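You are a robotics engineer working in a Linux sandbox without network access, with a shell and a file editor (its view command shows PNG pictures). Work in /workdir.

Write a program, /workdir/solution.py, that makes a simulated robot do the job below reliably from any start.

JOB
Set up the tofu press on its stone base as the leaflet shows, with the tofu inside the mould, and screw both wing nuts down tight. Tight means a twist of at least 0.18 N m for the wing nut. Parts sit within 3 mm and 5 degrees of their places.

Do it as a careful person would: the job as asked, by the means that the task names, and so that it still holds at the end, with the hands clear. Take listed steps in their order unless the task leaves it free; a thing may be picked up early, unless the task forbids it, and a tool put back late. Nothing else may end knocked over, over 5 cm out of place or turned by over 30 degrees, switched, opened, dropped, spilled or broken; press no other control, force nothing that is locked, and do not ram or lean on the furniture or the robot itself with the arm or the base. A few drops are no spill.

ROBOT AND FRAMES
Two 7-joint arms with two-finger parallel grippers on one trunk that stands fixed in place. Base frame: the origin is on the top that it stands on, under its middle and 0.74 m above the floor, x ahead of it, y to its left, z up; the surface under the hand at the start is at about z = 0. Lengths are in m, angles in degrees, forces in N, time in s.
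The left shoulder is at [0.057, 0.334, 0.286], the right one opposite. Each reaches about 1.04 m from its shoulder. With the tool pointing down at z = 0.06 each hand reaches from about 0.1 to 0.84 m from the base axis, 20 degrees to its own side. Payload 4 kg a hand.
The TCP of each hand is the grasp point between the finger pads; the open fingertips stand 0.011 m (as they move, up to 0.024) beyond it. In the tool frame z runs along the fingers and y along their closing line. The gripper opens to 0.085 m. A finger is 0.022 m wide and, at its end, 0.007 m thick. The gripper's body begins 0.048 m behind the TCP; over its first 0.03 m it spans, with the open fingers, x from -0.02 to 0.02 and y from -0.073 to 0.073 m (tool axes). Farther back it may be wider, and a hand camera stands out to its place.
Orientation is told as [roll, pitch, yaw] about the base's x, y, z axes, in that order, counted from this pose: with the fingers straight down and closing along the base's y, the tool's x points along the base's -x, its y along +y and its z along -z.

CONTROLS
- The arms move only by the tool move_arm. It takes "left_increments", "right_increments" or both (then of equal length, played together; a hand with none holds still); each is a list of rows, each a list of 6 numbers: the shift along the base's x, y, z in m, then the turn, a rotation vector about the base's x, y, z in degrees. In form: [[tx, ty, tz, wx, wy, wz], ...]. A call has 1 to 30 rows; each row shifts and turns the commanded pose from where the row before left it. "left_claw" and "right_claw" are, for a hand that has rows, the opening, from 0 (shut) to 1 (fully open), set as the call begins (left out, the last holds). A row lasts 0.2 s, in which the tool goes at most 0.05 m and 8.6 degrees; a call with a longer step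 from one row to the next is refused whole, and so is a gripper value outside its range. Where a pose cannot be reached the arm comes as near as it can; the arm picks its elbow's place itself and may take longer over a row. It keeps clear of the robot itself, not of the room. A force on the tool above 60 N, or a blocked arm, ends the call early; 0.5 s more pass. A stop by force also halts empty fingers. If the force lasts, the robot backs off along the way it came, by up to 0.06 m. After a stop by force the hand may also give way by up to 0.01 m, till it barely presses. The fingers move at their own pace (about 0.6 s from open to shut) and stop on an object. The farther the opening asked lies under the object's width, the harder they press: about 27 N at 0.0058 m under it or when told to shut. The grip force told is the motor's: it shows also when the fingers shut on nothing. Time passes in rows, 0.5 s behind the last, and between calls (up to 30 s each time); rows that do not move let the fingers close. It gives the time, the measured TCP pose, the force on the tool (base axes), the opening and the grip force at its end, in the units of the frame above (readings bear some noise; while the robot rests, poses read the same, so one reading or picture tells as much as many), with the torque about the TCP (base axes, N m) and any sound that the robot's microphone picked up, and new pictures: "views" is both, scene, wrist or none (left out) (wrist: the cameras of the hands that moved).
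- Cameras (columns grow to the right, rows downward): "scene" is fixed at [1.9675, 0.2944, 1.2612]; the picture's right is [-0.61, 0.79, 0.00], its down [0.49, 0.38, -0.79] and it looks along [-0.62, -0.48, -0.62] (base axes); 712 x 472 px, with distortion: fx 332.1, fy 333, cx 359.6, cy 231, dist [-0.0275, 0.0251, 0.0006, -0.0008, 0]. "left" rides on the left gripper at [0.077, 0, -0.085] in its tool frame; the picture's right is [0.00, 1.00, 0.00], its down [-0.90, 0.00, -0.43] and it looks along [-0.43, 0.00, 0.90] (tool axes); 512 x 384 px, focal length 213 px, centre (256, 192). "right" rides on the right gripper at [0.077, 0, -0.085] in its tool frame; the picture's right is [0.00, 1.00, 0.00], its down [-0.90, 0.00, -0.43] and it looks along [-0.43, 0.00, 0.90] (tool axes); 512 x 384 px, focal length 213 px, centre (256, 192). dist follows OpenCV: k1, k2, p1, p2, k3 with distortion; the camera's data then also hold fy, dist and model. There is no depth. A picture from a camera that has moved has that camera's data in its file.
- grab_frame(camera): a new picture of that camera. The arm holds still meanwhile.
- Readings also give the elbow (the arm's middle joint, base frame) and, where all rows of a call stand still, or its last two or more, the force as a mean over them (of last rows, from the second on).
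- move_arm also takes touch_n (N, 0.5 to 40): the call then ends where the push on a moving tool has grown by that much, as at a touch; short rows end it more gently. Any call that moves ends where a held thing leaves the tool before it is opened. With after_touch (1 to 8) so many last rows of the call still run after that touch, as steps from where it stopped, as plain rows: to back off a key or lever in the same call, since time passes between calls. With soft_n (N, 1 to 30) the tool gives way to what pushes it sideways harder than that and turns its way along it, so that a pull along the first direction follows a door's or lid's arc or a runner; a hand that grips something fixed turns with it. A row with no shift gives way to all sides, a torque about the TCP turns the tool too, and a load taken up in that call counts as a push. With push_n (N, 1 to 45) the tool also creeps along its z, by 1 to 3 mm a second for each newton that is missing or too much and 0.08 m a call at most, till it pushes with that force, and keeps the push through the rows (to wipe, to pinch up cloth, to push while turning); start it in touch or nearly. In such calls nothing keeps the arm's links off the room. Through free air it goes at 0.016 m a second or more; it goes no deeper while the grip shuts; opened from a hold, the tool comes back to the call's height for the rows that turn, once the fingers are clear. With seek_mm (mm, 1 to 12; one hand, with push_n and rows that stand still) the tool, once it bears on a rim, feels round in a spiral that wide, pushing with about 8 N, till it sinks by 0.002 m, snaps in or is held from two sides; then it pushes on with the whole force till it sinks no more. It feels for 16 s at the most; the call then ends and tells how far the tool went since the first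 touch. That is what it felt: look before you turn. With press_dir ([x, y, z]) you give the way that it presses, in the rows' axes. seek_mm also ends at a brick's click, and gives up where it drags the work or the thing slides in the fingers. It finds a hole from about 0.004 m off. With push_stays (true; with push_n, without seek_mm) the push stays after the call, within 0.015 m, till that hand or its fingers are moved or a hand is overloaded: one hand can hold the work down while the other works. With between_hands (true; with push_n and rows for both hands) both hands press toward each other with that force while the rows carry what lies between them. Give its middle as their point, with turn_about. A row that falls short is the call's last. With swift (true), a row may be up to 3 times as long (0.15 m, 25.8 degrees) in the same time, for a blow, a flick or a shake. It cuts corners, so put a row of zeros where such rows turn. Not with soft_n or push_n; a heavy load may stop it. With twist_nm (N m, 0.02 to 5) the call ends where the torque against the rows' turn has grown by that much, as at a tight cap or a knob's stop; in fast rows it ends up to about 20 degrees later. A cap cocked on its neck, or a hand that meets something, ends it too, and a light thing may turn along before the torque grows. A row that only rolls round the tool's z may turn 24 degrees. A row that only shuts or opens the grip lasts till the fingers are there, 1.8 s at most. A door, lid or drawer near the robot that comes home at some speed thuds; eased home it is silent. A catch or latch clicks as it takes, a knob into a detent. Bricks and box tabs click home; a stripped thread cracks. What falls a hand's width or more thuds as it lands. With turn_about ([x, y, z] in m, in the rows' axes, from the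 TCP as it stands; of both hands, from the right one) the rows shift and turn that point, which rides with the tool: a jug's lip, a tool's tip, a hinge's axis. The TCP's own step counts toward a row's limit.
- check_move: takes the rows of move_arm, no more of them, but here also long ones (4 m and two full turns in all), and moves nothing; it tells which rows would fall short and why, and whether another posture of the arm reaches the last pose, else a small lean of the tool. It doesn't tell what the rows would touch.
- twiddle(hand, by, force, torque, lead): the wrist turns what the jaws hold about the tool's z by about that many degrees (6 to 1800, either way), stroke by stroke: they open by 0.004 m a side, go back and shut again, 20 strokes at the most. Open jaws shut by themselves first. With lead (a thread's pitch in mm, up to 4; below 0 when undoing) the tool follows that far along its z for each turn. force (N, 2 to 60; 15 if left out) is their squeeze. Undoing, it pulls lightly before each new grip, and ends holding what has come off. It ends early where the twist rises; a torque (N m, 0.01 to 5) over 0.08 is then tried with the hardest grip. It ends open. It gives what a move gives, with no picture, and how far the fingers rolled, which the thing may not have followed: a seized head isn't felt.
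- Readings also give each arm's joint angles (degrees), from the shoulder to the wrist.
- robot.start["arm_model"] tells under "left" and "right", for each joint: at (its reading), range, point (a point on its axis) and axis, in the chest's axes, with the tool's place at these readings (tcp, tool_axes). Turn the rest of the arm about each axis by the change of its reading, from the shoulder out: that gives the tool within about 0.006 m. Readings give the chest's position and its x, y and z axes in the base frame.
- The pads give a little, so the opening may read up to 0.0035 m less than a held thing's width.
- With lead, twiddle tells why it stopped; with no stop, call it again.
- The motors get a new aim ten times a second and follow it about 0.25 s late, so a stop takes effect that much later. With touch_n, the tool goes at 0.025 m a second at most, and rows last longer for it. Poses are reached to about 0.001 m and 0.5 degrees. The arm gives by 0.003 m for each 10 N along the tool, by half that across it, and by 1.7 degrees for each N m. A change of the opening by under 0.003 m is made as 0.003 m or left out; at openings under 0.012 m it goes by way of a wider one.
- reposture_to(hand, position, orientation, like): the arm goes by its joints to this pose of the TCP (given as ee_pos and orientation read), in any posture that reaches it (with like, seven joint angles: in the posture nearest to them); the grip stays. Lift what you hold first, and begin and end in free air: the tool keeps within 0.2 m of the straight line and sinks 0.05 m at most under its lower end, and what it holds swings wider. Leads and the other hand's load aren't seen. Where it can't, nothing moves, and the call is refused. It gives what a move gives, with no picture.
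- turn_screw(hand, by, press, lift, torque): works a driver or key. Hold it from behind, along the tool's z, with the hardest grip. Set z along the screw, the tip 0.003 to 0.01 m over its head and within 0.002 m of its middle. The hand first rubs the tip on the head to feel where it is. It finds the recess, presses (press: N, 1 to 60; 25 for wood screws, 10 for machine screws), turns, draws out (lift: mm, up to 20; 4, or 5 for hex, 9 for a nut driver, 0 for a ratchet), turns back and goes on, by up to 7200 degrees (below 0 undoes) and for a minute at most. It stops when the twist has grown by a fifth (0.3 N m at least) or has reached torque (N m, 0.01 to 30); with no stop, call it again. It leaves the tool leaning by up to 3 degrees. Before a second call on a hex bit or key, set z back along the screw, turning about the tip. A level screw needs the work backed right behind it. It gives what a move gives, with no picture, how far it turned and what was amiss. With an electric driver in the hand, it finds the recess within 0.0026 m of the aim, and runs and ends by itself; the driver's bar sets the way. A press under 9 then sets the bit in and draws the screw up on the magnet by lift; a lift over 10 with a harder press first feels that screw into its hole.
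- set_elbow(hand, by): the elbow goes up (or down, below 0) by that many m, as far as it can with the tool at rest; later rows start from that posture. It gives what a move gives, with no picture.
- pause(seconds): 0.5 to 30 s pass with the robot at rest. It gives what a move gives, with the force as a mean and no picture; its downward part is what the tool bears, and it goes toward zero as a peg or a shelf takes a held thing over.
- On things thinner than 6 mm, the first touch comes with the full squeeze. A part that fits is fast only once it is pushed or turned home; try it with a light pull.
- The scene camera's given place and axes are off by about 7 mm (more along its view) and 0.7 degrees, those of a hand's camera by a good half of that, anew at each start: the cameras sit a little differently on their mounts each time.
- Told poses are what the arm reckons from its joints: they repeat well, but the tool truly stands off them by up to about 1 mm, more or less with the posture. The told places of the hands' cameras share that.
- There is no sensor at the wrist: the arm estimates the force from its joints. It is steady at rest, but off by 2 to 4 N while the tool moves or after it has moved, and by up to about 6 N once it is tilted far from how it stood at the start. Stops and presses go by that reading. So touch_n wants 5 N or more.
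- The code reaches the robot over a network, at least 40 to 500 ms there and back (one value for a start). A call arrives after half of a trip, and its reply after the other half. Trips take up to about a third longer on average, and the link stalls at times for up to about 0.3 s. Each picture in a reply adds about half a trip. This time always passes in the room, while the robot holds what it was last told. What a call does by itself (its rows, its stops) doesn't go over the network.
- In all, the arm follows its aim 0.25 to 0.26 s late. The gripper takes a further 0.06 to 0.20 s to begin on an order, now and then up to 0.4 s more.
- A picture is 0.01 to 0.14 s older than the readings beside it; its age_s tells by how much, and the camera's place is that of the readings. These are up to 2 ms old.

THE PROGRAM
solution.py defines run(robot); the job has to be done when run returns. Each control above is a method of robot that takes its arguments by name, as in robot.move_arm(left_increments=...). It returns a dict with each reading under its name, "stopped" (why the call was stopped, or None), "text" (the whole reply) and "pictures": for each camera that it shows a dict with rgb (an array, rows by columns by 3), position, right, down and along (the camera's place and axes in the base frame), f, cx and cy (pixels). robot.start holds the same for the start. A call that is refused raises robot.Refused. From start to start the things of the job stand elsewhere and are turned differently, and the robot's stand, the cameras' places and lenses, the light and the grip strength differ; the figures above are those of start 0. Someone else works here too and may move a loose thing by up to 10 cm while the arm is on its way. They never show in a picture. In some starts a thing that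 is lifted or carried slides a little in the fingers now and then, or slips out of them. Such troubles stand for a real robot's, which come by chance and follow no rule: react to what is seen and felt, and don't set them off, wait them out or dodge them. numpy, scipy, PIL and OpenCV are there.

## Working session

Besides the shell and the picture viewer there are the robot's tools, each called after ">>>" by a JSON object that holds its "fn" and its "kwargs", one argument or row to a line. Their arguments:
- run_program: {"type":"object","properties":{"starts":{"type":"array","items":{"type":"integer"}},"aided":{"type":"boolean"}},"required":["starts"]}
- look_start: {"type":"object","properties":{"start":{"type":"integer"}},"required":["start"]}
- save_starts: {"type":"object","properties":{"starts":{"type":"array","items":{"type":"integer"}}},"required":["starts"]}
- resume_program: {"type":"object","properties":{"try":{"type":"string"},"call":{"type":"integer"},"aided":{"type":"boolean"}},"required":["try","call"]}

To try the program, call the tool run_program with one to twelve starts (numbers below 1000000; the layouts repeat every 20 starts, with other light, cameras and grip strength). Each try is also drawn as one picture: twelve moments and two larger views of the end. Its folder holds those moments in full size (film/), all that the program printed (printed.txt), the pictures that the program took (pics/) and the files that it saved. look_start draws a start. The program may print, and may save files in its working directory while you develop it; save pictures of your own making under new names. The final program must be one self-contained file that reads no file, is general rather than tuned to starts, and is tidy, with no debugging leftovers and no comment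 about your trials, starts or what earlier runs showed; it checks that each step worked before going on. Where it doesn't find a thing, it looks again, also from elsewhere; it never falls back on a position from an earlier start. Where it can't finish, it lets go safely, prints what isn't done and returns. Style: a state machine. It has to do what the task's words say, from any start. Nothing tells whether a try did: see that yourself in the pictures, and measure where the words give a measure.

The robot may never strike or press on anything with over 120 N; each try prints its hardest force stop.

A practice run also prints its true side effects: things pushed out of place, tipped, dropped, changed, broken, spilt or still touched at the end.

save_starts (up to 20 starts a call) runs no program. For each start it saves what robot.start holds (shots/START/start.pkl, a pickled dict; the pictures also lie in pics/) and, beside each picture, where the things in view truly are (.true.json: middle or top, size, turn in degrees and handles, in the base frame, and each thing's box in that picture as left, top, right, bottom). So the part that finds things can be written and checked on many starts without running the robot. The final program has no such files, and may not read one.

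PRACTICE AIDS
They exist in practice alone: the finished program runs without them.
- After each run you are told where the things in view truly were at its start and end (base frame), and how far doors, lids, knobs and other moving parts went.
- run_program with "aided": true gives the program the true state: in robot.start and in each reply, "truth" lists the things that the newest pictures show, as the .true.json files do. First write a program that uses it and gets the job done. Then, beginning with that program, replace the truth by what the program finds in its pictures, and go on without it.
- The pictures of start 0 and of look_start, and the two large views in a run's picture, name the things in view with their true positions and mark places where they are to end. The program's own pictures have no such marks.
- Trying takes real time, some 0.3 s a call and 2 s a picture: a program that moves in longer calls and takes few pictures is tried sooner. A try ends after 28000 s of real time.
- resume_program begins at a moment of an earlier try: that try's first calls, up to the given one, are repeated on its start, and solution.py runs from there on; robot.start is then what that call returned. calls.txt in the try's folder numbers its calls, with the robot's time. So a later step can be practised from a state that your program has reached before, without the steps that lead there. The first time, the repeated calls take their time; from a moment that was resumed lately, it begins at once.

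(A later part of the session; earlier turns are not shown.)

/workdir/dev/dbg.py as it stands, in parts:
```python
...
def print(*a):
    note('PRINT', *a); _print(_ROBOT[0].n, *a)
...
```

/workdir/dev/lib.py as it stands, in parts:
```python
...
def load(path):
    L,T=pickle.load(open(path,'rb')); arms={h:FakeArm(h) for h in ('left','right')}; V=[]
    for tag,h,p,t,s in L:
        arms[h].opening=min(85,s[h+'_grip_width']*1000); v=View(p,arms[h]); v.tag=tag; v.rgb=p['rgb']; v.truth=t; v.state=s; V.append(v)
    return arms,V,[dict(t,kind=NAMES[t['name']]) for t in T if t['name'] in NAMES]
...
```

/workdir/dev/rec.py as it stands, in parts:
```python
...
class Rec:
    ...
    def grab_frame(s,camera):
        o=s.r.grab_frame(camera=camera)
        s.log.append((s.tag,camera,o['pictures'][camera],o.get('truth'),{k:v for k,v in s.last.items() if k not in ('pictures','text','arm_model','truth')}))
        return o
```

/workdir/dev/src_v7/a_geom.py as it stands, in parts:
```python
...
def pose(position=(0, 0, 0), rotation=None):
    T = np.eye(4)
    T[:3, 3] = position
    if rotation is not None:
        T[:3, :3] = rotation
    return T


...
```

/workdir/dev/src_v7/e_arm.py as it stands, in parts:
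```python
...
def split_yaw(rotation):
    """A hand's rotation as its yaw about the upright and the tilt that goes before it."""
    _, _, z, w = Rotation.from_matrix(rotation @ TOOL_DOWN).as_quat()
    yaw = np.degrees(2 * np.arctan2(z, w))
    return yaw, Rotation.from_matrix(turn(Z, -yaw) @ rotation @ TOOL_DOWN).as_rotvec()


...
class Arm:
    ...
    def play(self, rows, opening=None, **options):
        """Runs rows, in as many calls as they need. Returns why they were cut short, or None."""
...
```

>>> {"fn": "run_program", "kwargs": {
  "starts": [55,60,69,75,72,73,66,63],
  "aided": true
}}

```text
start 55: the program ran to its end; ended at 1727 s after 1016 calls; force stops 0; side effects: none; picture: runs/049_start55/film.png
truly, at the start (base frame, m): stone press base middle [0.496, -0.025, 0.076], turned -150.0 degrees; drain board middle [0.563, -0.315, 0.019], turned 95.0 degrees; block of tofu middle [0.456, -0.376, 0.023], turned 95.0 degrees; pressing board middle [0.376, -0.383, 0.024], turned 95.0 degrees; round pressure block middle [0.442, -0.256, 0.023], turned 95.0 degrees; press crossbar middle [0.477, 0.356, 0.02], turned 179.0 degrees; long mould board middle [0.49, 0.236, 0.035], turned 89.0 degrees; short mould board middle [0.59, 0.234, 0.035], turned 89.0 degrees; long mould board middle [0.44, 0.236, 0.035], turned 89.0 degrees; short mould board middle [0.54, 0.235, 0.035], turned 89.0 degrees; wing nut middle [0.269, -0.324, 0.009], turned 148.0 degrees; wing nut middle [0.346, 0.17, 0.014], turned 37.0 degrees; tofu tray middle [0.483, -0.323, 0.007], turned 95.0 degrees; mould board tray middle [0.475, 0.271, 0.009], turned 89.0 degrees; tofu press leaflet middle [0.192, -0.03, 0.133], turned 92.0 degrees
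truly, at the end (base frame, m): stone press base middle [0.496, -0.025, 0.076], turned -150.0 degrees; drain board middle [0.496, -0.026, 0.036], turned 30.0 degrees; pressing board middle [0.496, -0.026, 0.093], turned 30.0 degrees; round pressure block middle [0.496, -0.025, 0.102], turned 69.0 degrees; press crossbar middle [0.497, -0.025, 0.127], turned -150.0 degrees; long mould board middle [0.514, -0.056, 0.06], turned -150.0 degrees; short mould board middle [0.544, 0.001, 0.06], turned 121.0 degrees; long mould board middle [0.479, 0.003, 0.06], turned -150.0 degrees; short mould board middle [0.449, -0.054, 0.06], turned 120.0 degrees; wing nut middle [0.586, 0.027, 0.146], turned 104.0 degrees; wing nut middle [0.406, -0.078, 0.146], turned -47.0 degrees; patchwork cloth middle [0.271, 0.533, 0.024], its own corners [[0.268, 0.545, 0.006], [0.3, 0.649, 0.006], [0.241, 0.496, 0.031], [0.302, 0.48, 0.014]], 15% lying open; flat bamboo basket middle [0.295, 0.545, 0.018], turned 90.0 degrees; tofu tray middle [0.483, -0.323, 0.007], turned 95.0 degrees; mould board tray middle [0.475, 0.271, 0.009], turned 89.0 degrees
1016 The press is set up and both nuts are tight.

start 60: the program ran to its end; ended at 1993 s after 1096 calls; force stops 0; side effects: none; picture: runs/049_start60/film.png
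truly, at the start (base frame, m): stone press base middle [0.471, 0.059, 0.076], turned -20.0 degrees; drain board middle [0.558, -0.219, 0.019], turned 88.0 degrees; block of tofu middle [0.444, -0.264, 0.023], turned 88.0 degrees; pressing board middle [0.363, -0.261, 0.024], turned 88.0 degrees; round pressure block middle [0.446, -0.144, 0.023], turned 88.0 degrees; press crossbar middle [0.474, 0.45, 0.02], turned -180.0 degrees; long mould board middle [0.489, 0.33, 0.035], turned 90.0 degrees; short mould board middle [0.589, 0.33, 0.035], turned 90.0 degrees; long mould board middle [0.439, 0.33, 0.035], turned 90.0 degrees; short mould board middle [0.539, 0.33, 0.035], turned 90.0 degrees; wing nut middle [0.378, -0.115, 0.014], turned 25.0 degrees; wing nut middle [0.342, 0.364, 0.014], turned -170.0 degrees; mould board tray middle [0.474, 0.365, 0.009], turned 90.0 degrees; tofu press leaflet middle [0.184, -0.015, 0.133], turned 93.0 degrees; tofu tray middle [0.478, -0.216, 0.007], turned 88.0 degrees; patchwork cloth middle [0.27, 0.633, 0.024], its own corners [[0.267, 0.645, 0.006], [0.3, 0.749, 0.006], [0.241, 0.596, 0.031], [0.301, 0.58, 0.014]], 15% lying open
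truly, at the end (base frame, m): stone press base middle [0.471, 0.059, 0.076], turned -20.0 degrees; drain board middle [0.471, 0.058, 0.036], turned -20.0 degrees; pressing board middle [0.47, 0.059, 0.092], turned 159.0 degrees; round pressure block middle [0.471, 0.059, 0.102], turned 76.0 degrees; press crossbar middle [0.472, 0.059, 0.128], turned 160.0 degrees; long mould board middle [0.458, 0.027, 0.06], turned 160.0 degrees; short mould board middle [0.522, 0.04, 0.06], turned 69.0 degrees; long mould board middle [0.483, 0.09, 0.06], turned 160.0 degrees; short mould board middle [0.418, 0.077, 0.06], turned 69.0 degrees; wing nut middle [0.324, -0.086, 0.014], turned -33.0 degrees; wing nut middle [0.374, 0.095, 0.146], turned 151.0 degrees; mould board tray middle [0.474, 0.365, 0.009], turned 90.0 degrees; patchwork cloth middle [0.27, 0.633, 0.024], its own corners [[0.267, 0.645, 0.006], [0.3, 0.749, 0.006], [0.241, 0.596, 0.031], [0.301, 0.58, 0.014]], 15% lying open; flat bamboo basket middle [0.295, 0.645, 0.018], turned 90.0 degrees
887 wing nut: the right hand did not reach its goal (stopped in row 7 (right hand): the held thing left the tool; the commanded pose is now the measured one)
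907 wing nut: it is not where it was seen
926 wing nut: it is not where it was seen
953 wing nut: it is not where it was seen
983 wing nut: it is not where it was seen
1024 wing nut: it is not where it was seen
1045 wing nut: it is not where it was seen
1073 wing nut: it is not where it was seen
1092 wing nut: it is not where it was seen
1096 Not done: wing nut.

start 69: the program ran to its end; ended at 815 s after 541 calls; force stops 0; side effects: none; picture: runs/049_start69/film.png
truly, at the start (base frame, m): stone press base middle [0.522, 0.015, 0.076], turned -62.0 degrees; drain board middle [0.574, -0.282, 0.019], turned 91.0 degrees; block of tofu middle [0.463, -0.334, 0.023], turned 91.0 degrees; pressing board middle [0.376, -0.216, 0.024], turned -92.0 degrees; round pressure block middle [0.477, -0.214, 0.023], turned -2.0 degrees; press crossbar middle [0.45, 0.406, 0.02], turned -180.0 degrees; long mould board middle [0.49, 0.28, 0.035], turned 90.0 degrees; short mould board middle [0.59, 0.28, 0.035], turned 90.0 degrees; long mould board middle [0.44, 0.28, 0.035], turned 90.0 degrees; short mould board middle [0.54, 0.28, 0.035], turned 90.0 degrees; wing nut middle [0.272, -0.292, 0.009], turned 71.0 degrees; wing nut middle [0.34, 0.326, 0.014], turned 10.0 degrees; mould board tray middle [0.475, 0.315, 0.009], turned 90.0 degrees; tofu press leaflet middle [0.189, 0.014, 0.133], turned 88.0 degrees; tofu tray middle [0.494, -0.284, 0.007], turned 91.0 degrees
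truly, at the end (base frame, m): stone press base middle [0.522, 0.015, 0.076], turned -62.0 degrees; drain board middle [0.522, 0.015, 0.036], turned 118.0 degrees; block of tofu middle [0.523, 0.016, 0.056], turned 118.0 degrees; pressing board middle [0.376, -0.216, 0.024], turned -92.0 degrees; round pressure block middle [0.477, -0.214, 0.023], turned -2.0 degrees; press crossbar middle [0.453, 0.409, 0.02], turned -179.0 degrees; long mould board middle [0.552, 0.03, 0.06], turned 118.0 degrees; short mould board middle [0.599, 0.285, 0.035], turned 91.0 degrees; long mould board middle [0.492, -0.002, 0.06], turned 118.0 degrees; short mould board middle [0.566, 0.298, 0.033], turned 92.0 degrees; wing nut middle [0.272, -0.292, 0.009], turned 71.0 degrees; wing nut middle [0.344, 0.327, 0.014], turned 11.0 degrees; patchwork cloth middle [0.27, 0.583, 0.024], its own corners [[0.267, 0.595, 0.006], [0.3, 0.699, 0.006], [0.241, 0.546, 0.031], [0.302, 0.53, 0.014]], 15% lying open; mould board tray middle [0.48, 0.318, 0.009], turned 91.0 degrees; flat bamboo basket middle [0.295, 0.595, 0.018], turned 90.0 degrees; tofu tray middle [0.494, -0.284, 0.007], turned 91.0 degrees
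336 short board: the left hand did not reach its goal (stopped in row 11 (left hand): the held thing left the tool; the commanded pose is now the measured one)
476 short board: no grip is free
485 short board: no grip is free
494 short board: no grip is free
503 short board: no grip is free
512 short board: no grip is free
521 short board: no grip is free
530 short board: no grip is free
539 short board: no grip is free
541 Not done: short board, short board, pressing board, block, crossbar, wing nut, wing nut.

start 75: the program ran to its end; ended at 1926 s after 1031 calls; force stops 0; side effects: none; picture: runs/049_start75/film.png
truly, at the start (base frame, m): stone press base middle [0.496, -0.025, 0.076], turned -150.0 degrees; drain board middle [0.563, -0.315, 0.019], turned 95.0 degrees; block of tofu middle [0.456, -0.375, 0.023], turned 95.0 degrees; pressing board middle [0.376, -0.383, 0.024], turned 95.0 degrees; round pressure block middle [0.442, -0.256, 0.023], turned 95.0 degrees; press crossbar middle [0.477, 0.356, 0.02], turned 179.0 degrees; long mould board middle [0.49, 0.236, 0.035], turned 89.0 degrees; short mould board middle [0.59, 0.234, 0.035], turned 89.0 degrees; long mould board middle [0.44, 0.237, 0.035], turned 89.0 degrees; short mould board middle [0.54, 0.235, 0.035], turned 89.0 degrees; wing nut middle [0.269, -0.324, 0.009], turned 148.0 degrees; wing nut middle [0.346, 0.17, 0.014], turned 37.0 degrees; tofu tray middle [0.484, -0.323, 0.007], turned 95.0 degrees; mould board tray middle [0.475, 0.271, 0.009], turned 89.0 degrees; tofu press leaflet middle [0.192, -0.03, 0.133], turned 92.0 degrees
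truly, at the end (base frame, m): stone press base middle [0.496, -0.025, 0.076], turned -150.0 degrees; drain board middle [0.496, -0.026, 0.036], turned -150.0 degrees; pressing board middle [0.497, -0.025, 0.093], turned 31.0 degrees; round pressure block middle [0.498, -0.025, 0.102], turned 66.0 degrees; press crossbar middle [0.496, -0.026, 0.127], turned -150.0 degrees; long mould board middle [0.515, -0.055, 0.06], turned -149.0 degrees; short mould board middle [0.544, 0.002, 0.06], turned 121.0 degrees; long mould board middle [0.48, 0.003, 0.06], turned -149.0 degrees; short mould board middle [0.45, -0.055, 0.06], turned 121.0 degrees; wing nut middle [0.586, 0.027, 0.146], turned 115.0 degrees; wing nut middle [0.406, -0.078, 0.146], turned 56.0 degrees; patchwork cloth middle [0.27, 0.533, 0.024], its own corners [[0.267, 0.545, 0.006], [0.3, 0.649, 0.006], [0.241, 0.496, 0.031], [0.302, 0.48, 0.014]], 15% lying open; flat bamboo basket middle [0.295, 0.545, 0.018], turned 90.0 degrees; tofu tray middle [0.484, -0.323, 0.007], turned 95.0 degrees; mould board tray middle [0.475, 0.271, 0.009], turned 89.0 degrees
73 drain board: the fingers met something
396 short board: the left hand did not reach its goal (stopped in row 8 (left hand): the held thing left the tool; the commanded pose is now the measured one)
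1031 The press is set up and both nuts are tight.

start 72: the program ran to its end; ended at 379 s after 319 calls; force stops 0; side effects: tofu drain is still touched; picture: runs/049_start72/film.png
truly, at the start (base frame, m): stone press base middle [0.58, -0.03, 0.076], turned 38.0 degrees; drain board middle [0.61, -0.321, 0.019], turned 92.0 degrees; block of tofu middle [0.499, -0.374, 0.023], turned 92.0 degrees; pressing board middle [0.409, -0.346, 0.024], turned -94.0 degrees; round pressure block middle [0.493, -0.254, 0.023], turned 92.0 degrees; press crossbar middle [0.525, 0.35, 0.02], turned -180.0 degrees; long mould board middle [0.54, 0.23, 0.035], turned 90.0 degrees; short mould board middle [0.64, 0.23, 0.035], turned 90.0 degrees; long mould board middle [0.49, 0.23, 0.035], turned 90.0 degrees; short mould board middle [0.59, 0.23, 0.035], turned 90.0 degrees; wing nut middle [0.325, -0.33, 0.009], turned 67.0 degrees; wing nut middle [0.32, 0.262, 0.009], turned 139.0 degrees; tofu tray middle [0.53, -0.323, 0.007], turned 92.0 degrees; mould board tray middle [0.525, 0.265, 0.009], turned 90.0 degrees; tofu press leaflet middle [0.24, -0.03, 0.133], turned 90.0 degrees
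truly, at the end (base frame, m): stone press base middle [0.58, -0.03, 0.076], turned 38.0 degrees; drain board middle [0.451, -0.436, 0.127], turned 89.0 degrees; block of tofu middle [0.499, -0.374, 0.023], turned 92.0 degrees; pressing board middle [0.409, -0.346, 0.024], turned -94.0 degrees; round pressure block middle [0.493, -0.254, 0.023], turned 92.0 degrees; press crossbar middle [0.525, 0.35, 0.02], turned -180.0 degrees; long mould board middle [0.54, 0.23, 0.035], turned 90.0 degrees; short mould board middle [0.64, 0.23, 0.035], turned 90.0 degrees; long mould board middle [0.49, 0.23, 0.035], turned 90.0 degrees; short mould board middle [0.59, 0.23, 0.035], turned 90.0 degrees; wing nut middle [0.325, -0.33, 0.009], turned 67.0 degrees; wing nut middle [0.32, 0.262, 0.009], turned 139.0 degrees; tofu tray middle [0.53, -0.323, 0.007], turned 92.0 degrees; patchwork cloth middle [0.32, 0.533, 0.024], its own corners [[0.317, 0.545, 0.006], [0.35, 0.649, 0.006], [0.291, 0.497, 0.031], [0.352, 0.48, 0.014]], 15% lying open; flat bamboo basket middle [0.345, 0.545, 0.018], turned 90.0 degrees; red lunch tier middle [0.455, -0.406, -0.216], turned 90.0 degrees
85 drain board: it is not seen between the fingers
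95 drain board: it is not seen between the fingers
116 drain board: the right arm finds no way to its goal
138 drain board: the right arm finds no way to its goal
160 drain board: the right arm finds no way to its goal
182 drain board: the right arm finds no way to its goal
204 drain board: the right arm finds no way to its goal
226 drain board: the right arm finds no way to its goal
248 drain board: the right arm finds no way to its goal
270 drain board: the right arm finds no way to its goal
292 drain board: the right arm finds no way to its goal
314 drain board: the right arm finds no way to its goal
319 Not done: drain board, tofu, long board, long board, short board, short board, pressing board, block, crossbar, wing nut, wing nut.

start 73: the program ran to its end; ended at 1846 s after 1060 calls; force stops 0; side effects: none; picture: runs/049_start73/film.png
truly, at the start (base frame, m): stone press base middle [0.532, 0.034, 0.076], turned -12.0 degrees; drain board middle [0.605, -0.225, 0.019], turned 90.0 degrees; block of tofu middle [0.493, -0.275, 0.023], turned 90.0 degrees; pressing board middle [0.412, -0.275, 0.024], turned 90.0 degrees; round pressure block middle [0.49, -0.155, 0.023], turned 90.0 degrees; press crossbar middle [0.535, 0.44, 0.02], turned -1.0 degrees; long mould board middle [0.54, 0.33, 0.035], turned 90.0 degrees; short mould board middle [0.64, 0.33, 0.035], turned 90.0 degrees; long mould board middle [0.49, 0.33, 0.035], turned 90.0 degrees; short mould board middle [0.59, 0.33, 0.035], turned 90.0 degrees; wing nut middle [0.307, -0.191, 0.009], turned -88.0 degrees; wing nut middle [0.427, 0.306, 0.014], turned -169.0 degrees; tofu tray middle [0.525, -0.225, 0.007], turned 90.0 degrees; mould board tray middle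 [0.525, 0.365, 0.009], turned 90.0 degrees; tofu press leaflet middle [0.244, 0.069, 0.133], turned 90.0 degrees; patchwork cloth middle [0.321, 0.633, 0.024], its own corners [[0.318, 0.645, 0.006], [0.35, 0.749, 0.006], [0.291, 0.596, 0.031], [0.352, 0.58, 0.014]], 15% lying open
truly, at the end (base frame, m): stone press base middle [0.532, 0.034, 0.076], turned -13.0 degrees; drain board middle [0.532, 0.034, 0.036], turned -13.0 degrees; pressing board middle [0.533, 0.032, 0.093], turned 168.0 degrees; round pressure block middle [0.533, 0.033, 0.102], turned 85.0 degrees; press crossbar middle [0.533, 0.033, 0.127], turned -12.0 degrees; long mould board middle [0.539, 0.067, 0.06], turned 167.0 degrees; short mould board middle [0.479, 0.045, 0.06], turned 78.0 degrees; long mould board middle [0.525, 0.0, 0.06], turned 167.0 degrees; short mould board middle [0.586, 0.022, 0.06], turned 78.0 degrees; wing nut middle [0.633, 0.011, 0.146], turned -123.0 degrees; wing nut middle [0.43, 0.056, 0.146], turned 156.0 degrees; patchwork cloth middle [0.321, 0.633, 0.024], its own corners [[0.318, 0.645, 0.006], [0.35, 0.749, 0.006], [0.291, 0.596, 0.031], [0.352, 0.58, 0.014]], 15% lying open; mould board tray middle [0.525, 0.365, 0.009], turned 90.0 degrees; flat bamboo basket middle [0.345, 0.645, 0.018], turned 90.0 degrees; tofu tray middle [0.525, -0.225, 0.007], turned 90.0 degrees
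1060 The press is set up and both nuts are tight.

start 66: the program ran to its end; ended at 1747 s after 995 calls; force stops 0; side effects: none; picture: runs/049_start66/film.png
truly, at the start (base frame, m): stone press base middle [0.468, -0.024, 0.076], turned -92.0 degrees; drain board middle [0.57, -0.316, 0.019], turned 95.0 degrees; block of tofu middle [0.462, -0.375, 0.023], turned 95.0 degrees; pressing board middle [0.381, -0.381, 0.024], turned 95.0 degrees; round pressure block middle [0.467, -0.262, 0.023], turned 90.0 degrees; press crossbar middle [0.547, 0.369, 0.02], turned -175.0 degrees; long mould board middle [0.49, 0.23, 0.035], turned 90.0 degrees; short mould board middle [0.59, 0.23, 0.035], turned 90.0 degrees; long mould board middle [0.44, 0.23, 0.035], turned 90.0 degrees; short mould board middle [0.54, 0.23, 0.035], turned 90.0 degrees; wing nut middle [0.346, -0.295, 0.014], turned 165.0 degrees; wing nut middle [0.383, 0.167, 0.014], turned -29.0 degrees; mould board tray middle [0.475, 0.265, 0.009], turned 90.0 degrees; tofu press leaflet middle [0.199, -0.037, 0.133], turned 89.0 degrees; tofu tray middle [0.49, -0.323, 0.007], turned 95.0 degrees
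truly, at the end (base frame, m): stone press base middle [0.468, -0.024, 0.076], turned -92.0 degrees; drain board middle [0.468, -0.024, 0.036], turned 88.0 degrees; pressing board middle [0.468, -0.024, 0.093], turned 88.0 degrees; round pressure block middle [0.468, -0.024, 0.102], turned 66.0 degrees; press crossbar middle [0.468, -0.025, 0.127], turned 88.0 degrees; long mould board middle [0.502, -0.026, 0.06], turned 88.0 degrees; short mould board middle [0.465, -0.08, 0.06], turned 178.0 degrees; long mould board middle [0.434, -0.023, 0.06], turned 88.0 degrees; short mould board middle [0.47, 0.031, 0.06], turned 178.0 degrees; wing nut middle [0.472, 0.079, 0.146], turned 148.0 degrees; wing nut middle [0.464, -0.128, 0.146], turned -56.0 degrees; patchwork cloth middle [0.27, 0.533, 0.024], its own corners [[0.267, 0.545, 0.006], [0.3, 0.649, 0.006], [0.241, 0.496, 0.031], [0.302, 0.48, 0.014]], 15% lying open; flat bamboo basket middle [0.295, 0.545, 0.018], turned 90.0 degrees; tofu tray middle [0.49, -0.323, 0.007], turned 95.0 degrees; mould board tray middle [0.475, 0.265, 0.009], turned 90.0 degrees
995 The press is set up and both nuts are tight.

start 63: the program ran to its end; ended at 2481 s after 1285 calls; force stops 0; side effects: none; picture: runs/049_start63/film.png
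truly, at the start (base frame, m): stone press base middle [0.524, 0.03, 0.076], turned 96.0 degrees; drain board middle [0.606, -0.285, 0.019], turned 87.0 degrees; block of tofu middle [0.491, -0.329, 0.023], turned 87.0 degrees; pressing board middle [0.411, -0.325, 0.024], turned 87.0 degrees; round pressure block middle [0.502, -0.188, 0.023], turned -48.0 degrees; press crossbar middle [0.525, 0.4, 0.02], turned -180.0 degrees; long mould board middle [0.54, 0.28, 0.035], turned 90.0 degrees; short mould board middle [0.64, 0.28, 0.035], turned 90.0 degrees; long mould board middle [0.49, 0.28, 0.035], turned 90.0 degrees; short mould board middle [0.59, 0.28, 0.035], turned 90.0 degrees; wing nut middle [0.427, -0.223, 0.014], turned -101.0 degrees; wing nut middle [0.416, 0.238, 0.014], turned 10.0 degrees; tofu press leaflet middle [0.24, 0.02, 0.133], turned 90.0 degrees; tofu tray middle [0.526, -0.281, 0.007], turned 87.0 degrees; mould board tray middle [0.525, 0.315, 0.009], turned 90.0 degrees
truly, at the end (base frame, m): stone press base middle [0.493, 0.045, 0.076], turned 106.0 degrees; drain board middle [0.493, 0.044, 0.036], turned 106.0 degrees; pressing board middle [0.494, 0.042, 0.092], turned 107.0 degrees; round pressure block middle [0.494, 0.041, 0.102], turned -62.0 degrees; press crossbar middle [0.494, 0.045, 0.127], turned 107.0 degrees; long mould board middle [0.525, 0.053, 0.06], turned 107.0 degrees; short mould board middle [0.477, 0.096, 0.06], turned -164.0 degrees; long mould board middle [0.461, 0.034, 0.06], turned 107.0 degrees; short mould board middle [0.509, -0.01, 0.06], turned -164.0 degrees; wing nut middle [0.464, 0.145, 0.146], turned -140.0 degrees; wing nut middle [0.523, -0.055, 0.146], turned -29.0 degrees;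 patchwork cloth middle [0.321, 0.583, 0.024], its own corners [[0.318, 0.595, 0.006], [0.35, 0.699, 0.006], [0.291, 0.546, 0.031], [0.352, 0.53, 0.014]], 15% lying open; flat bamboo basket middle [0.345, 0.595, 0.018], turned 90.0 degrees; mould board tray middle [0.525, 0.316, 0.009], turned 90.0 degrees; tofu tray middle [0.526, -0.281, 0.007], turned 87.0 degrees
449 pressing board: the right hand did not reach its goal (stopped in row 4 (right hand): the held thing left the tool; the commanded pose is now the measured one)
480 pressing board: the right hand did not reach its goal (stopped in row 1 (right hand): the held thing left the tool; the commanded pose is now the measured one)
1052 wing nut: it does not get tight
1071 wing nut: it slipped out of the fingers
1101 wing nut: it slipped out of the fingers
1131 wing nut: it slipped out of the fingers
1161 wing nut: it slipped out of the fingers
1191 wing nut: it slipped out of the fingers
1221 wing nut: it slipped out of the fingers
1251 wing nut: it slipped out of the fingers
1281 wing nut: it slipped out of the fingers
1285 Not done: wing nut.
```

```bash
cd /workdir; ./n 049_start72 55 135 "$(cat X)" | cut -c1-200 | head -50
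```

```text
 60 cal [(0.82), (0.79), (0.86), (0.81), (0.81), (0.85)] [-4.91 2.8 -3.4 3.46 0.17 -0.28]
 60 tray [(0.94), (0.68), (0.66), (0.64), (0.63)] [525.55 266.3 4.3]
 60 crossbar [(0.87), (0.69), (0.69), (0.63)] [525.73 351.11 20.21]
 60 long board [(0.77), (0.72), (0.49), (0.47)] [540.56 231.31 34.68]
 60 long board [(0.73), (0.49), (0.48), (0.37)] [490.68 231.14 34.83]
 60 short board [(0.76), (0.73), (0.45), (0.44)] [640.25 231.53 35.11]
 60 short board [(0.73), (0.44), (0.4)] [590.19 231.52 34.73]
 60 wing nut [(0.77), (0.42)] [320.92 263.26 9.27]
 68 examine 0.83 [611.28 -319.17 18.02] [-0. 0. 1.] T[-1 -2 1]/0
 68 plan [('right', 'fit', 0.0, 59, [580, -28, 20])]
 75 pick 0.85 [0.14 -0.06 0.49] 14.00 37.50 [0.7 1.1 0.7] T[-1 -2 1]/0
 83 spot [505 100 189] [0.37 -0.65 -0.66]
 85 slides [0.11 0.17 0.17 0.18]
 85 watch [0.24 0.14 0.12 0.74] chg [5.9 -0. 9.2 0.8 5.4 0.4] err [4.9 -1.3 20.2 0.9 -5.7 -0.5] F 1 T[16 12 28]/37
 85 PRINT drain board: it is not seen between the fingers
 85 start_over drain board
 93 spot [486 187 170] [0.38 -0.81 -0.46]
 95 slides [0.14 0.19 0.17 0.18]
 95 slides [0.2 0.18 0.2 0.2]
 95 slides [0.21 0.22 0.18 0.2]
 95 slides [0.25 0.25 0.24 0.24]
 95 watch [0.31 0.3 0.07 0.8] chg [12.2 1. -18.6 -0.8 31. -0.2] err [15.6 0.3 47.3 -0.6 -30.6 0.9] F 0 T[12 10 13]/35
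 95 PRINT drain board: it is not seen between the fingers
 95 start_over drain board
 99 check: right hand would fall short: row 2, 3 (row 2: joint 6 at its end (1 is at the shoulder); short by 0.003 m and 16.0 degrees; no clear posture reaches the last p
 100 check: right hand would fall short: row 3, 4 (row 3: joint 6 at its end (1 is at the shoulder); short by 0.111 m and 12.0 degrees; no clear posture reaches the last 
 101 check: right hand would fall short: row 4, 5 (row 4: joint 6 at its end (1 is at the shoulder); short by 0.105 m and 16.0 degrees; no clear posture reaches the last 
 101 RISE right [43.4 52.7 19. 60.2 -14. 74.6 11.6]
 103 check: right hand would fall short: row 2, 3 (row 2: joint 6 at its end (1 is at the shoulder); short by 0.003 m and 31.0 degrees; no clear posture reaches the last 
 104 check: right hand would fall short: row 3, 4 (row 3: joint 6 at its end (1 is at the shoulder); short by 0.168 m and 20.0 degrees; no clear posture reaches the last 
 105 check: right hand would fall short: row 3, 4, 5 (row 3: joint 6 at its end (1 is at the shoulder); short by 0.019 m and 3.0 degrees; no clear posture reaches the las
 106 check: right hand would fall short: row 2, 3 (row 2: joint 6 at its end (1 is at the shoulder); short by 0.004 m and 15.0 degrees; no clear posture reaches the last 
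 107 check: right hand would fall short: row 3, 4 (row 3: joint 6 at its end (1 is at the shoulder); short by 0.1 m and 12.0 degrees; no clear posture reaches the last po
 108 check: right hand would fall short: row 4, 5 (row 4: joint 6 at its end (1 is at the shoulder); short by 0.103 m and 16.0 degrees; no clear posture reaches the last 
 108 UNTANGLE right [40. 43.6 19.4 32.3 -13.9 105.2 8.7]
 108 RISE right [40. 43.6 19.4 32.3 -13.9 105.2 8.7]
 111 check: right hand would fall short: row 3, 4 (row 3: joint 6 at its end (1 is at the shoulder); short by 0.181 m and 23.0 degrees; no clear posture reaches the last 
 112 check: right hand would fall short: row 4, 5 (row 4: joint 6 at its end (1 is at the shoulder); short by 0.155 m and 32.0 degrees; no clear posture reaches the last 
 113 check: right hand would fall short: row 3, 4 (row 3: joint 6 at its end (1 is at the shoulder); short by 0.167 m and 25.0 degrees; no clear posture reaches the last 
 114 check: right hand would fall short: row 3, 4 (row 3: joint 6 at its end (1 is at the shoulder); short by 0.082 m and 10.0 degrees; no clear posture reaches the last 
 115 check: right hand would fall short: row 4, 5 (row 4: joint 6 at its end (1 is at the shoulder); short by 0.074 m and 15.0 degrees; no clear posture reaches the last 
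 116 check: right hand would fall short: row 3, 4 (row 3: joint 6 at its end (1 is at the shoulder); short by 0.082 m and 11.0 degrees; no clear posture reaches the last 
 116 PRINT drain board: the right arm finds no way to its goal
 116 start_over drain board
 118 check: right hand would fall short: row 3, 4 (row 3: joint 6 at its end (1 is at the shoulder); short by 0.199 m and 26.0 degrees; no clear posture reaches the last 
 119 check: right hand would fall short: row 3, 4, 5 (row 3: joint 6 at its end (1 is at the shoulder); short by 0.02 m and 4.0 degrees; no clear posture reaches the last
 120 check: right hand would fall short: row 3, 4 (row 3: joint 6 at its end (1 is at the shoulder); short by 0.198 m and 27.0 degrees; no clear posture reaches the last 
 121 check: right hand would fall short: row 3, 4 (row 3: joint 6 at its end (1 is at the shoulder); short by 0.085 m and 11.0 degrees; no clear posture reaches the last 
 122 check: right hand would fall short: row 4, 5 (row 4: joint 6 at its end (1 is at the shoulder); short by 0.077 m and 16.0 degrees; no clear posture reaches the last 
 123 check: right hand would fall short: row 3, 4 (row 3: joint 6 at its end (1 is at the shoulder); short by 0.085 m and 12.0 degrees; no clear posture reaches the last 
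```

```bash
cd /workdir; ./n 049_start63 890 1105 "$(cat X)|slides" | cut -c1-150 | grep -v "watch" | head -70
```

```text
 892 spot [481 -6 238] [0.08 0.89 -0.46]
 918 start_thread wing nut
 924 on stud 0.58 [-0.2 0.2 0.03] T[1 0 0]/0
 927 stroke 1 -77.00 [-1.4 1.4 -0.1] -0.01 28.00
 934 stroke 2 -77.10 [0.7 -1.1 0.5] -0.07 28.00
 941 stroke 3 -77.10 [-2.6 1. 1.6] -0.05 28.00
 948 stroke 4 -77.00 [-1.2 0.4 0.4] -0.06 28.00
 955 stroke 5 -76.80 [1. -1.1 2.9] -0.12 28.00
 962 stroke 6 -76.70 [-1.1 -0.4 0.5] -0.06 28.00
 969 stroke 7 -76.60 [0.4 -0.2 -0.6] -0.13 27.50
 976 stroke 8 -76.90 [-1.5 2.7 0.] -0.04 28.00
 983 stroke 9 -76.90 [-1. 1.5 -0.5] -0.01 28.00
 990 stroke 10 -76.60 [-0.1 0.6 0.3] -0.15 28.00
 997 stroke 11 -76.70 [-0.1 1.4 1.2] -0.02 28.00
1004 stroke 12 -77.30 [0.5 -1.6 1.7] -0.13 28.00
1011 stroke 13 -77.20 [2.3 -6.1 1.9] -0.05 28.50
1018 stroke 14 -76.30 [3.2 10. -1.] 0.22 28.50
1026 stroke 15 -76.00 [2.6 13.8 1.8] 0.09 27.20
1034 stroke 16 -77.30 [-2.8 -10.6 5.1] -0.07 28.80
1042 stroke 17 -77.70 [-7.1 -10.1 6.] 0.18 28.80
1050 stroke 18 -77.20 [0.5 -10.6 -0.3] 0.07 27.20
1052 PRINT wing nut: it does not get tight
1061 examine 0.69 [485.51 137.41 145.67] [-0.02 -0.03 1.] T[1 0 0]/0
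1061 plan [('left', 'fit', 0, 58, [511, 132, 141])]
1068 pick 0.61 [-0.04 -0.69 1.26] 43.50 27.00 [0. 0.4 1.6] T[1 0 0]/0
1070 stop: stopped in row 4 (left hand): the held thing left the tool; the commanded pose is now the measured one
1071 PRINT wing nut: it slipped out of the fingers
1073 look_nearby wing nut
1082 stray 0.01 0 None None None
1082 stray 0.01 0 None None None
1082 stray 0.01 0 None None None
1082 stray 0.01 0 None None None
1082 stray 0.01 0 None None None
1082 stray 0.03 0 None None None
1082 stray 0.03 0 None None None
1082 stray 0.03 0 None None None
1082 stray 0.03 0 None None None
1082 stray 0.03 0 None None None
1082 stray 0.05 0 None None None
1082 stray 0.05 0 None None None
1082 stray 0.05 0 None None None
1082 stray 0.05 0 None None None
1082 stray 0.05 0 None None None
1082 stray 0.07 0 None None None
1082 stray 0.07 0 None None None
1082 stray 0.07 0 None None None
1082 stray 0.07 0 None None None
1082 stray 0.07 0 None None None
1082 stray 0.10 0 None None None
1082 stray 0.10 0 None None None
1082 stray 0.10 0 None None None
1082 stray 0.10 0 None None None
1082 stray 0.10 0 None None None
1082 stray 0.12 0.29 [484.79 146.62 133.13] [0.33 0.94 -0.04] T[1 -9 13]/0
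1082 stray 0.12 0.29 [484.79 146.62 133.13] [0.33 0.94 -0.04] T[1 -9 13]/0
1082 stray 0.12 0.29 [484.79 146.62 133.13] [0.33 0.94 -0.04] T[1 -9 13]/0
1082 stray 0.12 0.29 [484.79 146.62 133.13] [0.33 0.94 -0.04] T[1 -9 13]/0
1082 stray 0.12 0.76 [484.53 137.47 145.8] [0.02 0.03 1.] T[1 1 0]/0
1091 examine 0.77 [484.78 137.66 146.08] [0.01 -0.01 1.] T[1 0 0]/0
1091 plan [('left', 'fit', 0, 58, [511, 132, 141])]
1098 pick 0.78 [-0. 0.11 0.04] 43.50 26.20 [0.6 0.7 0.4] T[2 0 0]/0
1100 stop: stopped in row 4 (left hand): the held thing left the tool; the commanded pose is now the measured one
1101 PRINT wing nut: it slipped out of the fingers
1103 look_nearby wing nut
```

```bash
cd /workdir; awk '$1+0>=860 && $1+0<=1052' runs/049_start63/notes.txt | grep -v "stroke [2-9] \|screw" | cut -c1-190 | head -50; sed -n 1004,1027p runs/049_start63/calls.txt | cut -c1-200
```

```text
 864 pick 0.86 [ 0.45 -0.01 -0.08] 19.20 26.80 [-2.3  0.7  0.7] T[ 0 -1  1]/90
 866 carry ['wing nut']
 867    check: right hand would fall short: row 6, 7, 8 (row 6: joint 4 at its end (1 is at the shoulder); short by 0.009 m and 47.0 degrees; another posture of the arm reaches the last pose
 868    check: right hand would fall short: row 7, 8, 9 (row 7: joint 4 at its end (1 is at the shoulder); short by 0.017 m and 45.0 degrees; another posture of the arm reaches the last pose
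 869    check: right hand would fall short: row 7 (row 7: joint 4 at its end (1 is at the shoulder); short by 0.013 m and 16.0 degrees; another posture of the arm reaches the last pose)
 869 RISE right [ 44.3  49.7  65.  126.4 -76.7  64.2 -30.6]
 874 take_over ['wing nut']
 881 pick 0.74 [ 0.89 -0.45  0.8 ] 43.50 26.70 [2.  0.7 0.8] T[1 0 1]/24
 886 UNTANGLE right [ 98.  -33.9  86.2  99.6  33.8  84.2  74. ]
 886 RISE right [ 98.  -33.9  86.2  99.6  33.8  84.2  74. ]
 888 carry ['wing nut']
 892 spot [481  -6 238] [ 0.08  0.89 -0.46]
 892 lower ['wing nut']
 894   watch [0.63 0.49 0.76 0.37] chg [ 0.4  0.7 -0.6 -0.7  1.5  0.9] err [ 1.9 -0.5 35.6 -0.   1.  -1.1] F 1 T[1 1 1]/3
 897   watch [0.58 0.49 0.64 0.38] chg [ 0.1  0.1  0.4 -0.3  1.1  0.5] err [-0.1  0.5 18.1 -0.2  0.4  0.1] F -1 T[1 1 1]/2
 900   watch [0.59 0.4  0.64 0.37] chg [ 0.  -0.1  0.1  0.2  0.2  0.2] err [-0.2  0.5 15.3 -0.4  0.4  0.1] F 0 T[1 1 1]/2
 903   watch [0.57 0.35 0.56 0.35] chg [ 0.2 -0.1 -0.3  0.2 -0.4  0. ] err [-0.5 -0.2 13.1  0.1  0.   0.1] F 0 T[1 0 1]/3
 906   watch [0.58 0.39 0.54 0.35] chg [ 0.1 -0.  -0.2  0.2 -0.2  0.1] err [ 0.3 -0.5 12.1  0.1 -0.5 -0.3] F 1 T[1 1 0]/3
 909   watch [0.6  0.4  0.55 0.35] chg [-0.2  0.   0.2 -0.  -0.4  0.1] err [ 0.3 -0.5 12.8  0.2 -0.6 -0.4] F 0 T[1 1 0]/3
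 912   watch [0.58 0.33 0.58 0.34] chg [ 0.2  0.  -0.2 -0.1 -0.   0.1] err [-0.1 -0.1 12.   0.   0.1  0. ] F 0 T[1 1 1]/2
 915   watch [0.6  0.36 0.56 0.34] chg [0.  0.1 0.1 0.  0.8 0.1] err [-0.2 -0.2  8.8 -0.4  0.4 -0. ] F 0 T[1 1 0]/2
 918   watch [0.56 0.35 0.45 0.35] chg [ 0.2 -0.2  0.1  0.1  0.8 -0.8] err [ 0.4 -0.   0.1 -0.4  0.4  0.5] F 1 T[1 0 1]/0
 918 start_thread ['wing nut']
 924 on stud 0.58 [-0.2   0.2   0.03] T[1 0 0]/0
 927 stroke 1 -77.00 [-1.4  1.4 -0.1] -0.01 28.00
 990 stroke 10 -76.60 [-0.1  0.6  0.3] -0.15 28.00
 997 stroke 11 -76.70 [-0.1  1.4  1.2] -0.02 28.00
1004 stroke 12 -77.30 [ 0.5 -1.6  1.7] -0.13 28.00
1011 stroke 13 -77.20 [ 2.3 -6.1  1.9] -0.05 28.50
1018 stroke 14 -76.30 [ 3.2 10.  -1. ] 0.22 28.50
1026 stroke 15 -76.00 [ 2.6 13.8  1.8] 0.09 27.20
1034 stroke 16 -77.30 [ -2.8 -10.6   5.1] -0.07 28.80
1042 stroke 17 -77.70 [ -7.1 -10.1   6. ] 0.18 28.80
1050 stroke 18 -77.20 [  0.5 -10.6  -0.3] 0.07 27.20
1052 PRINT wing nut: it does not get tight
1052 recover ['wing nut']
1004 1782.2 s move_arm
1005 1783.6 s move_arm
1006 1784.6 s move_arm
1007 1789.9 s move_arm
1008 1791.1 s move_arm
1009 1798.1 s move_arm
1010 1805.5 s move_arm
1011 1808.1 s move_arm
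1012 1809.5 s move_arm
1013 1811.6 s move_arm
1014 1816.8 s move_arm
1015 1818.1 s move_arm
1016 1827.5 s move_arm
1017 1834.1 s move_arm
1018 1836.6 s move_arm
1019 1838.0 s move_arm
1020 1840.1 s move_arm
1021 1845.3 s move_arm
1022 1846.1 s move_arm
1023 1847.3 s move_arm
1024 1856.7 s move_arm
1025 1863.3 s move_arm
1026 1865.8 s move_arm
1027 1867.2 s move_arm
```

```bash
cd /workdir; python - <<'E'
import pickle,numpy as np
P,R=pickle.load(open('runs/049_start63/log.pkl','rb'))
last=None
for n,(h,p,t,s) in P.items():
    b=[x for x in t or [] if x['name']=='stone press base']
    if b:
        c=np.round(np.array(b[0]['centre'])*1000,1); y=b[0].get('yaw',b[0].get('turn'))
        if last is None or np.abs(c-last).max()>0.6: print(n,h,c,y); last=c
print(b[0].keys())
E
S=2 python dev/show.py 049_start63 924 1055 1061
```

```text
7 right [524.  30.  76.] 96.0
1058 left [508.  35.  76.] 101.0
1076 left [507.  36.  76.] 102.0
1106 left [505.  38.  76.] 102.0
1136 left [503.  39.  76.] 103.0
1166 left [501.  41.  76.] 104.0
1196 left [499.  42.  76.] 104.0
1226 left [497.  43.  76.] 105.0
1256 left [495.  44.  76.] 106.0
dict_keys(['name', 'centre', 'size', 'yaw', 'tilt', 'foot_top_z'])
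```

View /workdir/v/s.png

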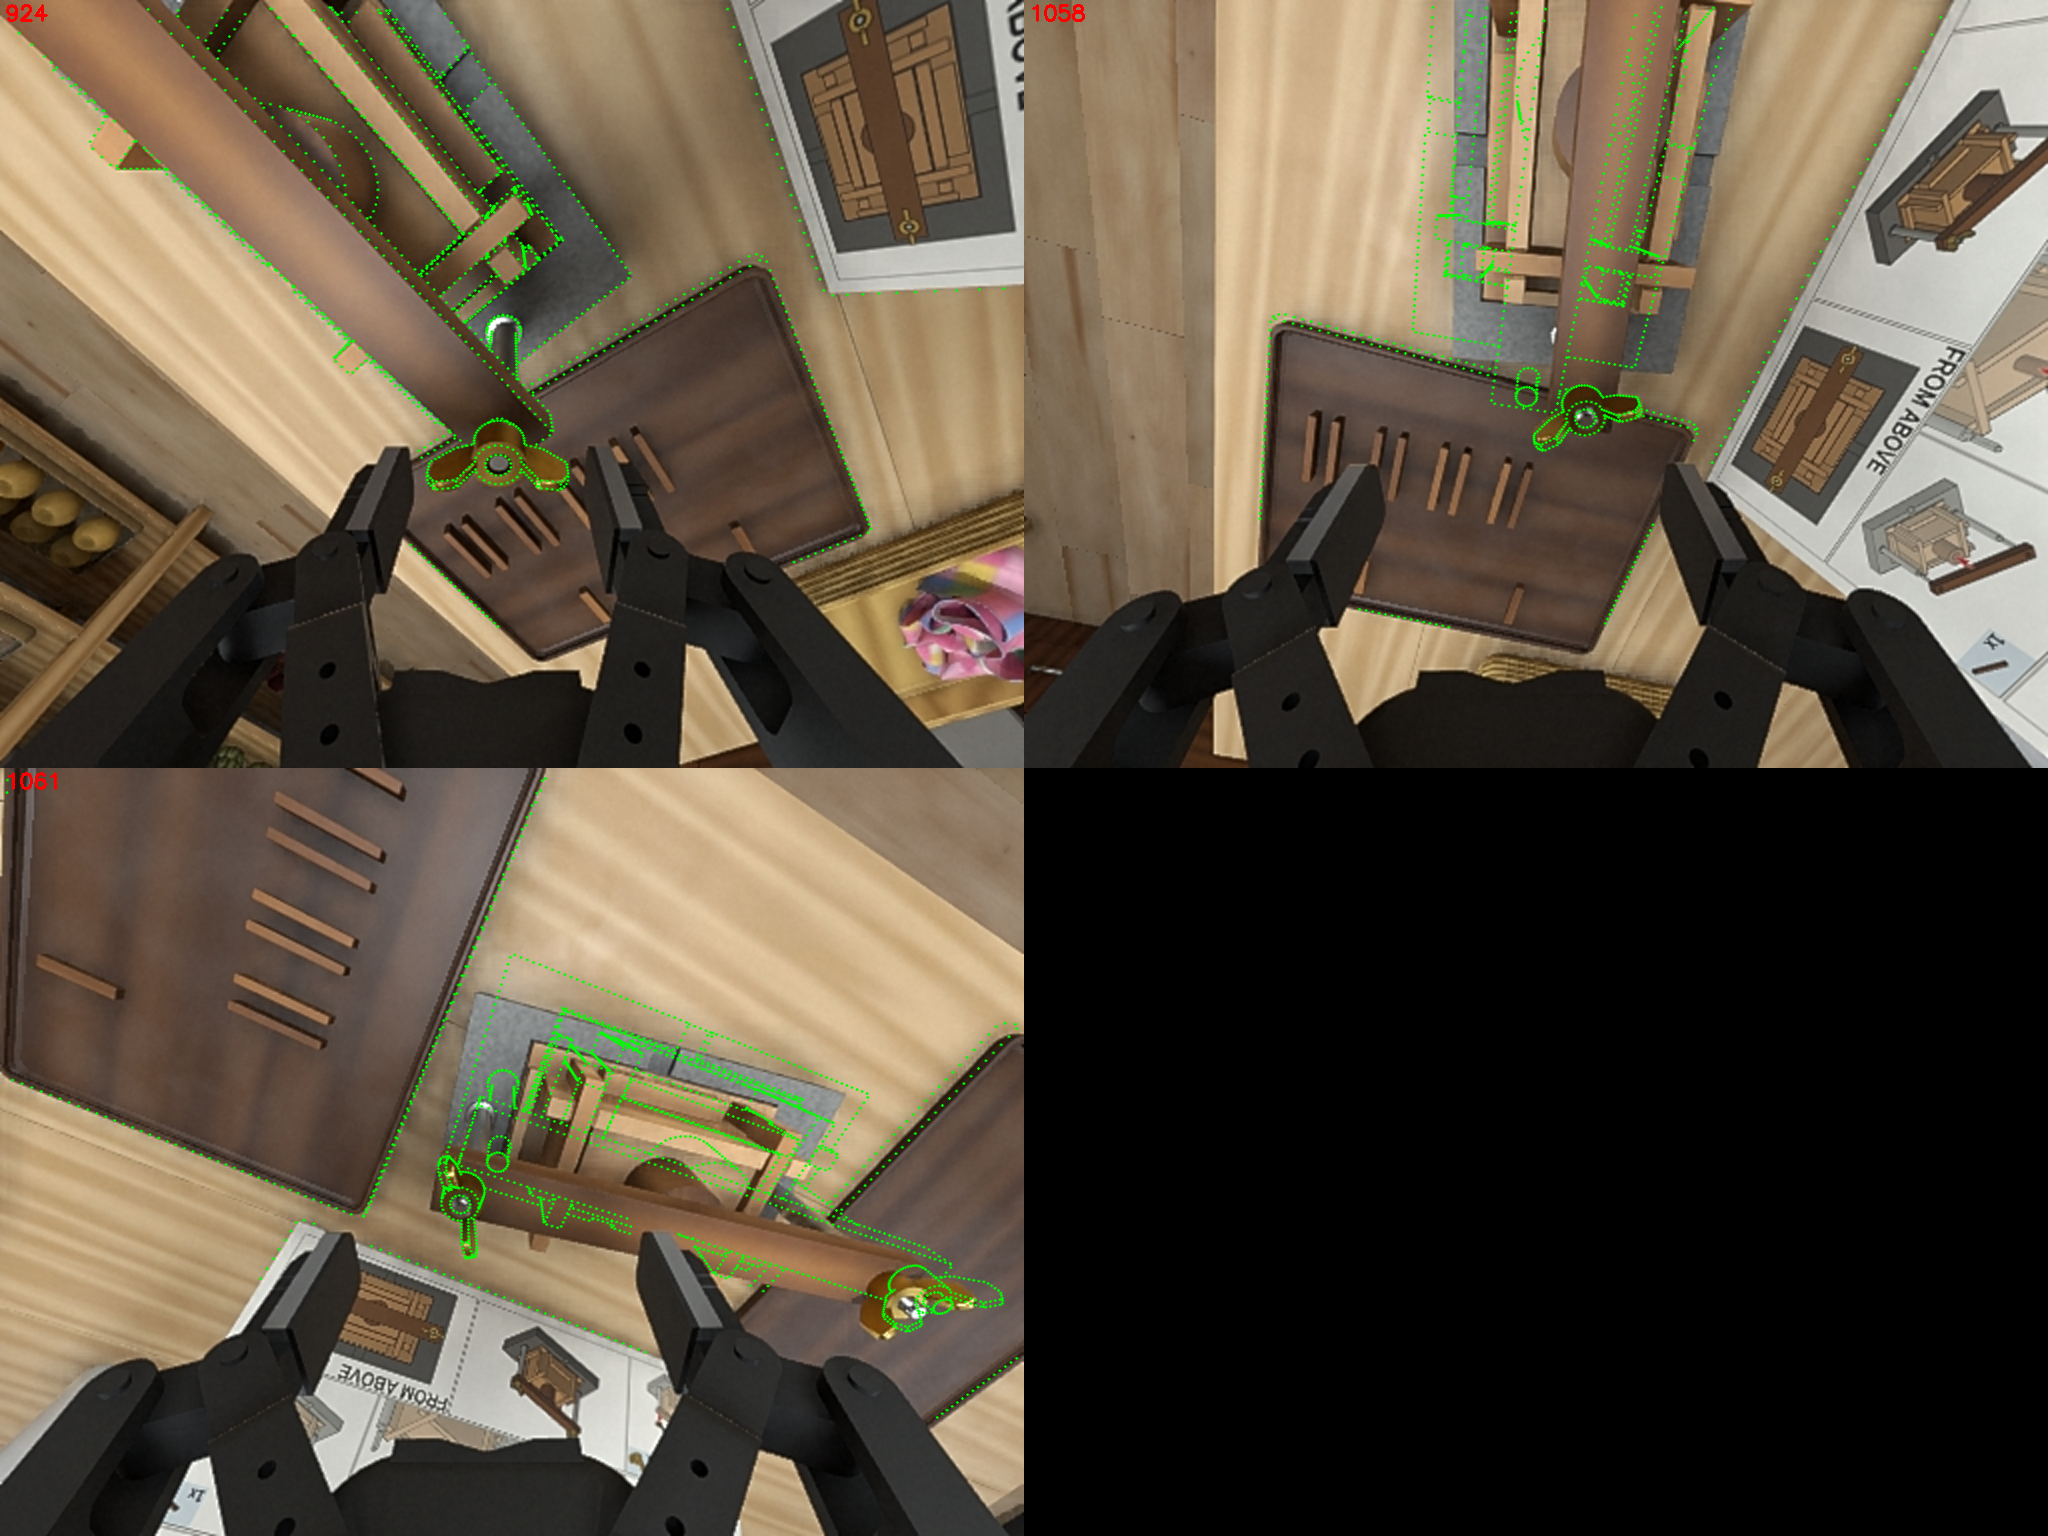

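```bash
cd /workdir; cat > /tmp/probe.py <<'E'

def run(robot):
    np.set_printoptions(precision=2, suppress=True, linewidth=200)
    arm = Arm(robot, 'left')
    def truth():
        r = robot.grab_frame(camera='left')
        print([(t['name'][:5], np.round(np.array(t['centre'])*1000,1).tolist(), t['yaw']) for t in r['truth'] if t['name'] in ('wing nut','stone press base')])
    truth(); print(arm.pose[:3,3]*1000, split_yaw(arm.pose[:3,:3]))
    for k in range(11):
        rows = [[0,0,0,0,0,-3.0]]*(6 if k < 11 else 3)
        st = arm.play(rows, twist_nm=0.5)
        print(k, round(split_yaw(arm.pose[:3,:3])[0]), arm.pose[:3,3]*1000, arm.force, arm.moment, arm.opening, arm.squeeze, (st or '')[:60])
        if st or abs(arm.moment[2])>0.7: break
    truth()
E
cat src/a_geom.py src/b_models.py src/c_vision.py src/e_arm.py /tmp/probe.py > solution.py; python -c "import solution"
```

```text
(no output)
```

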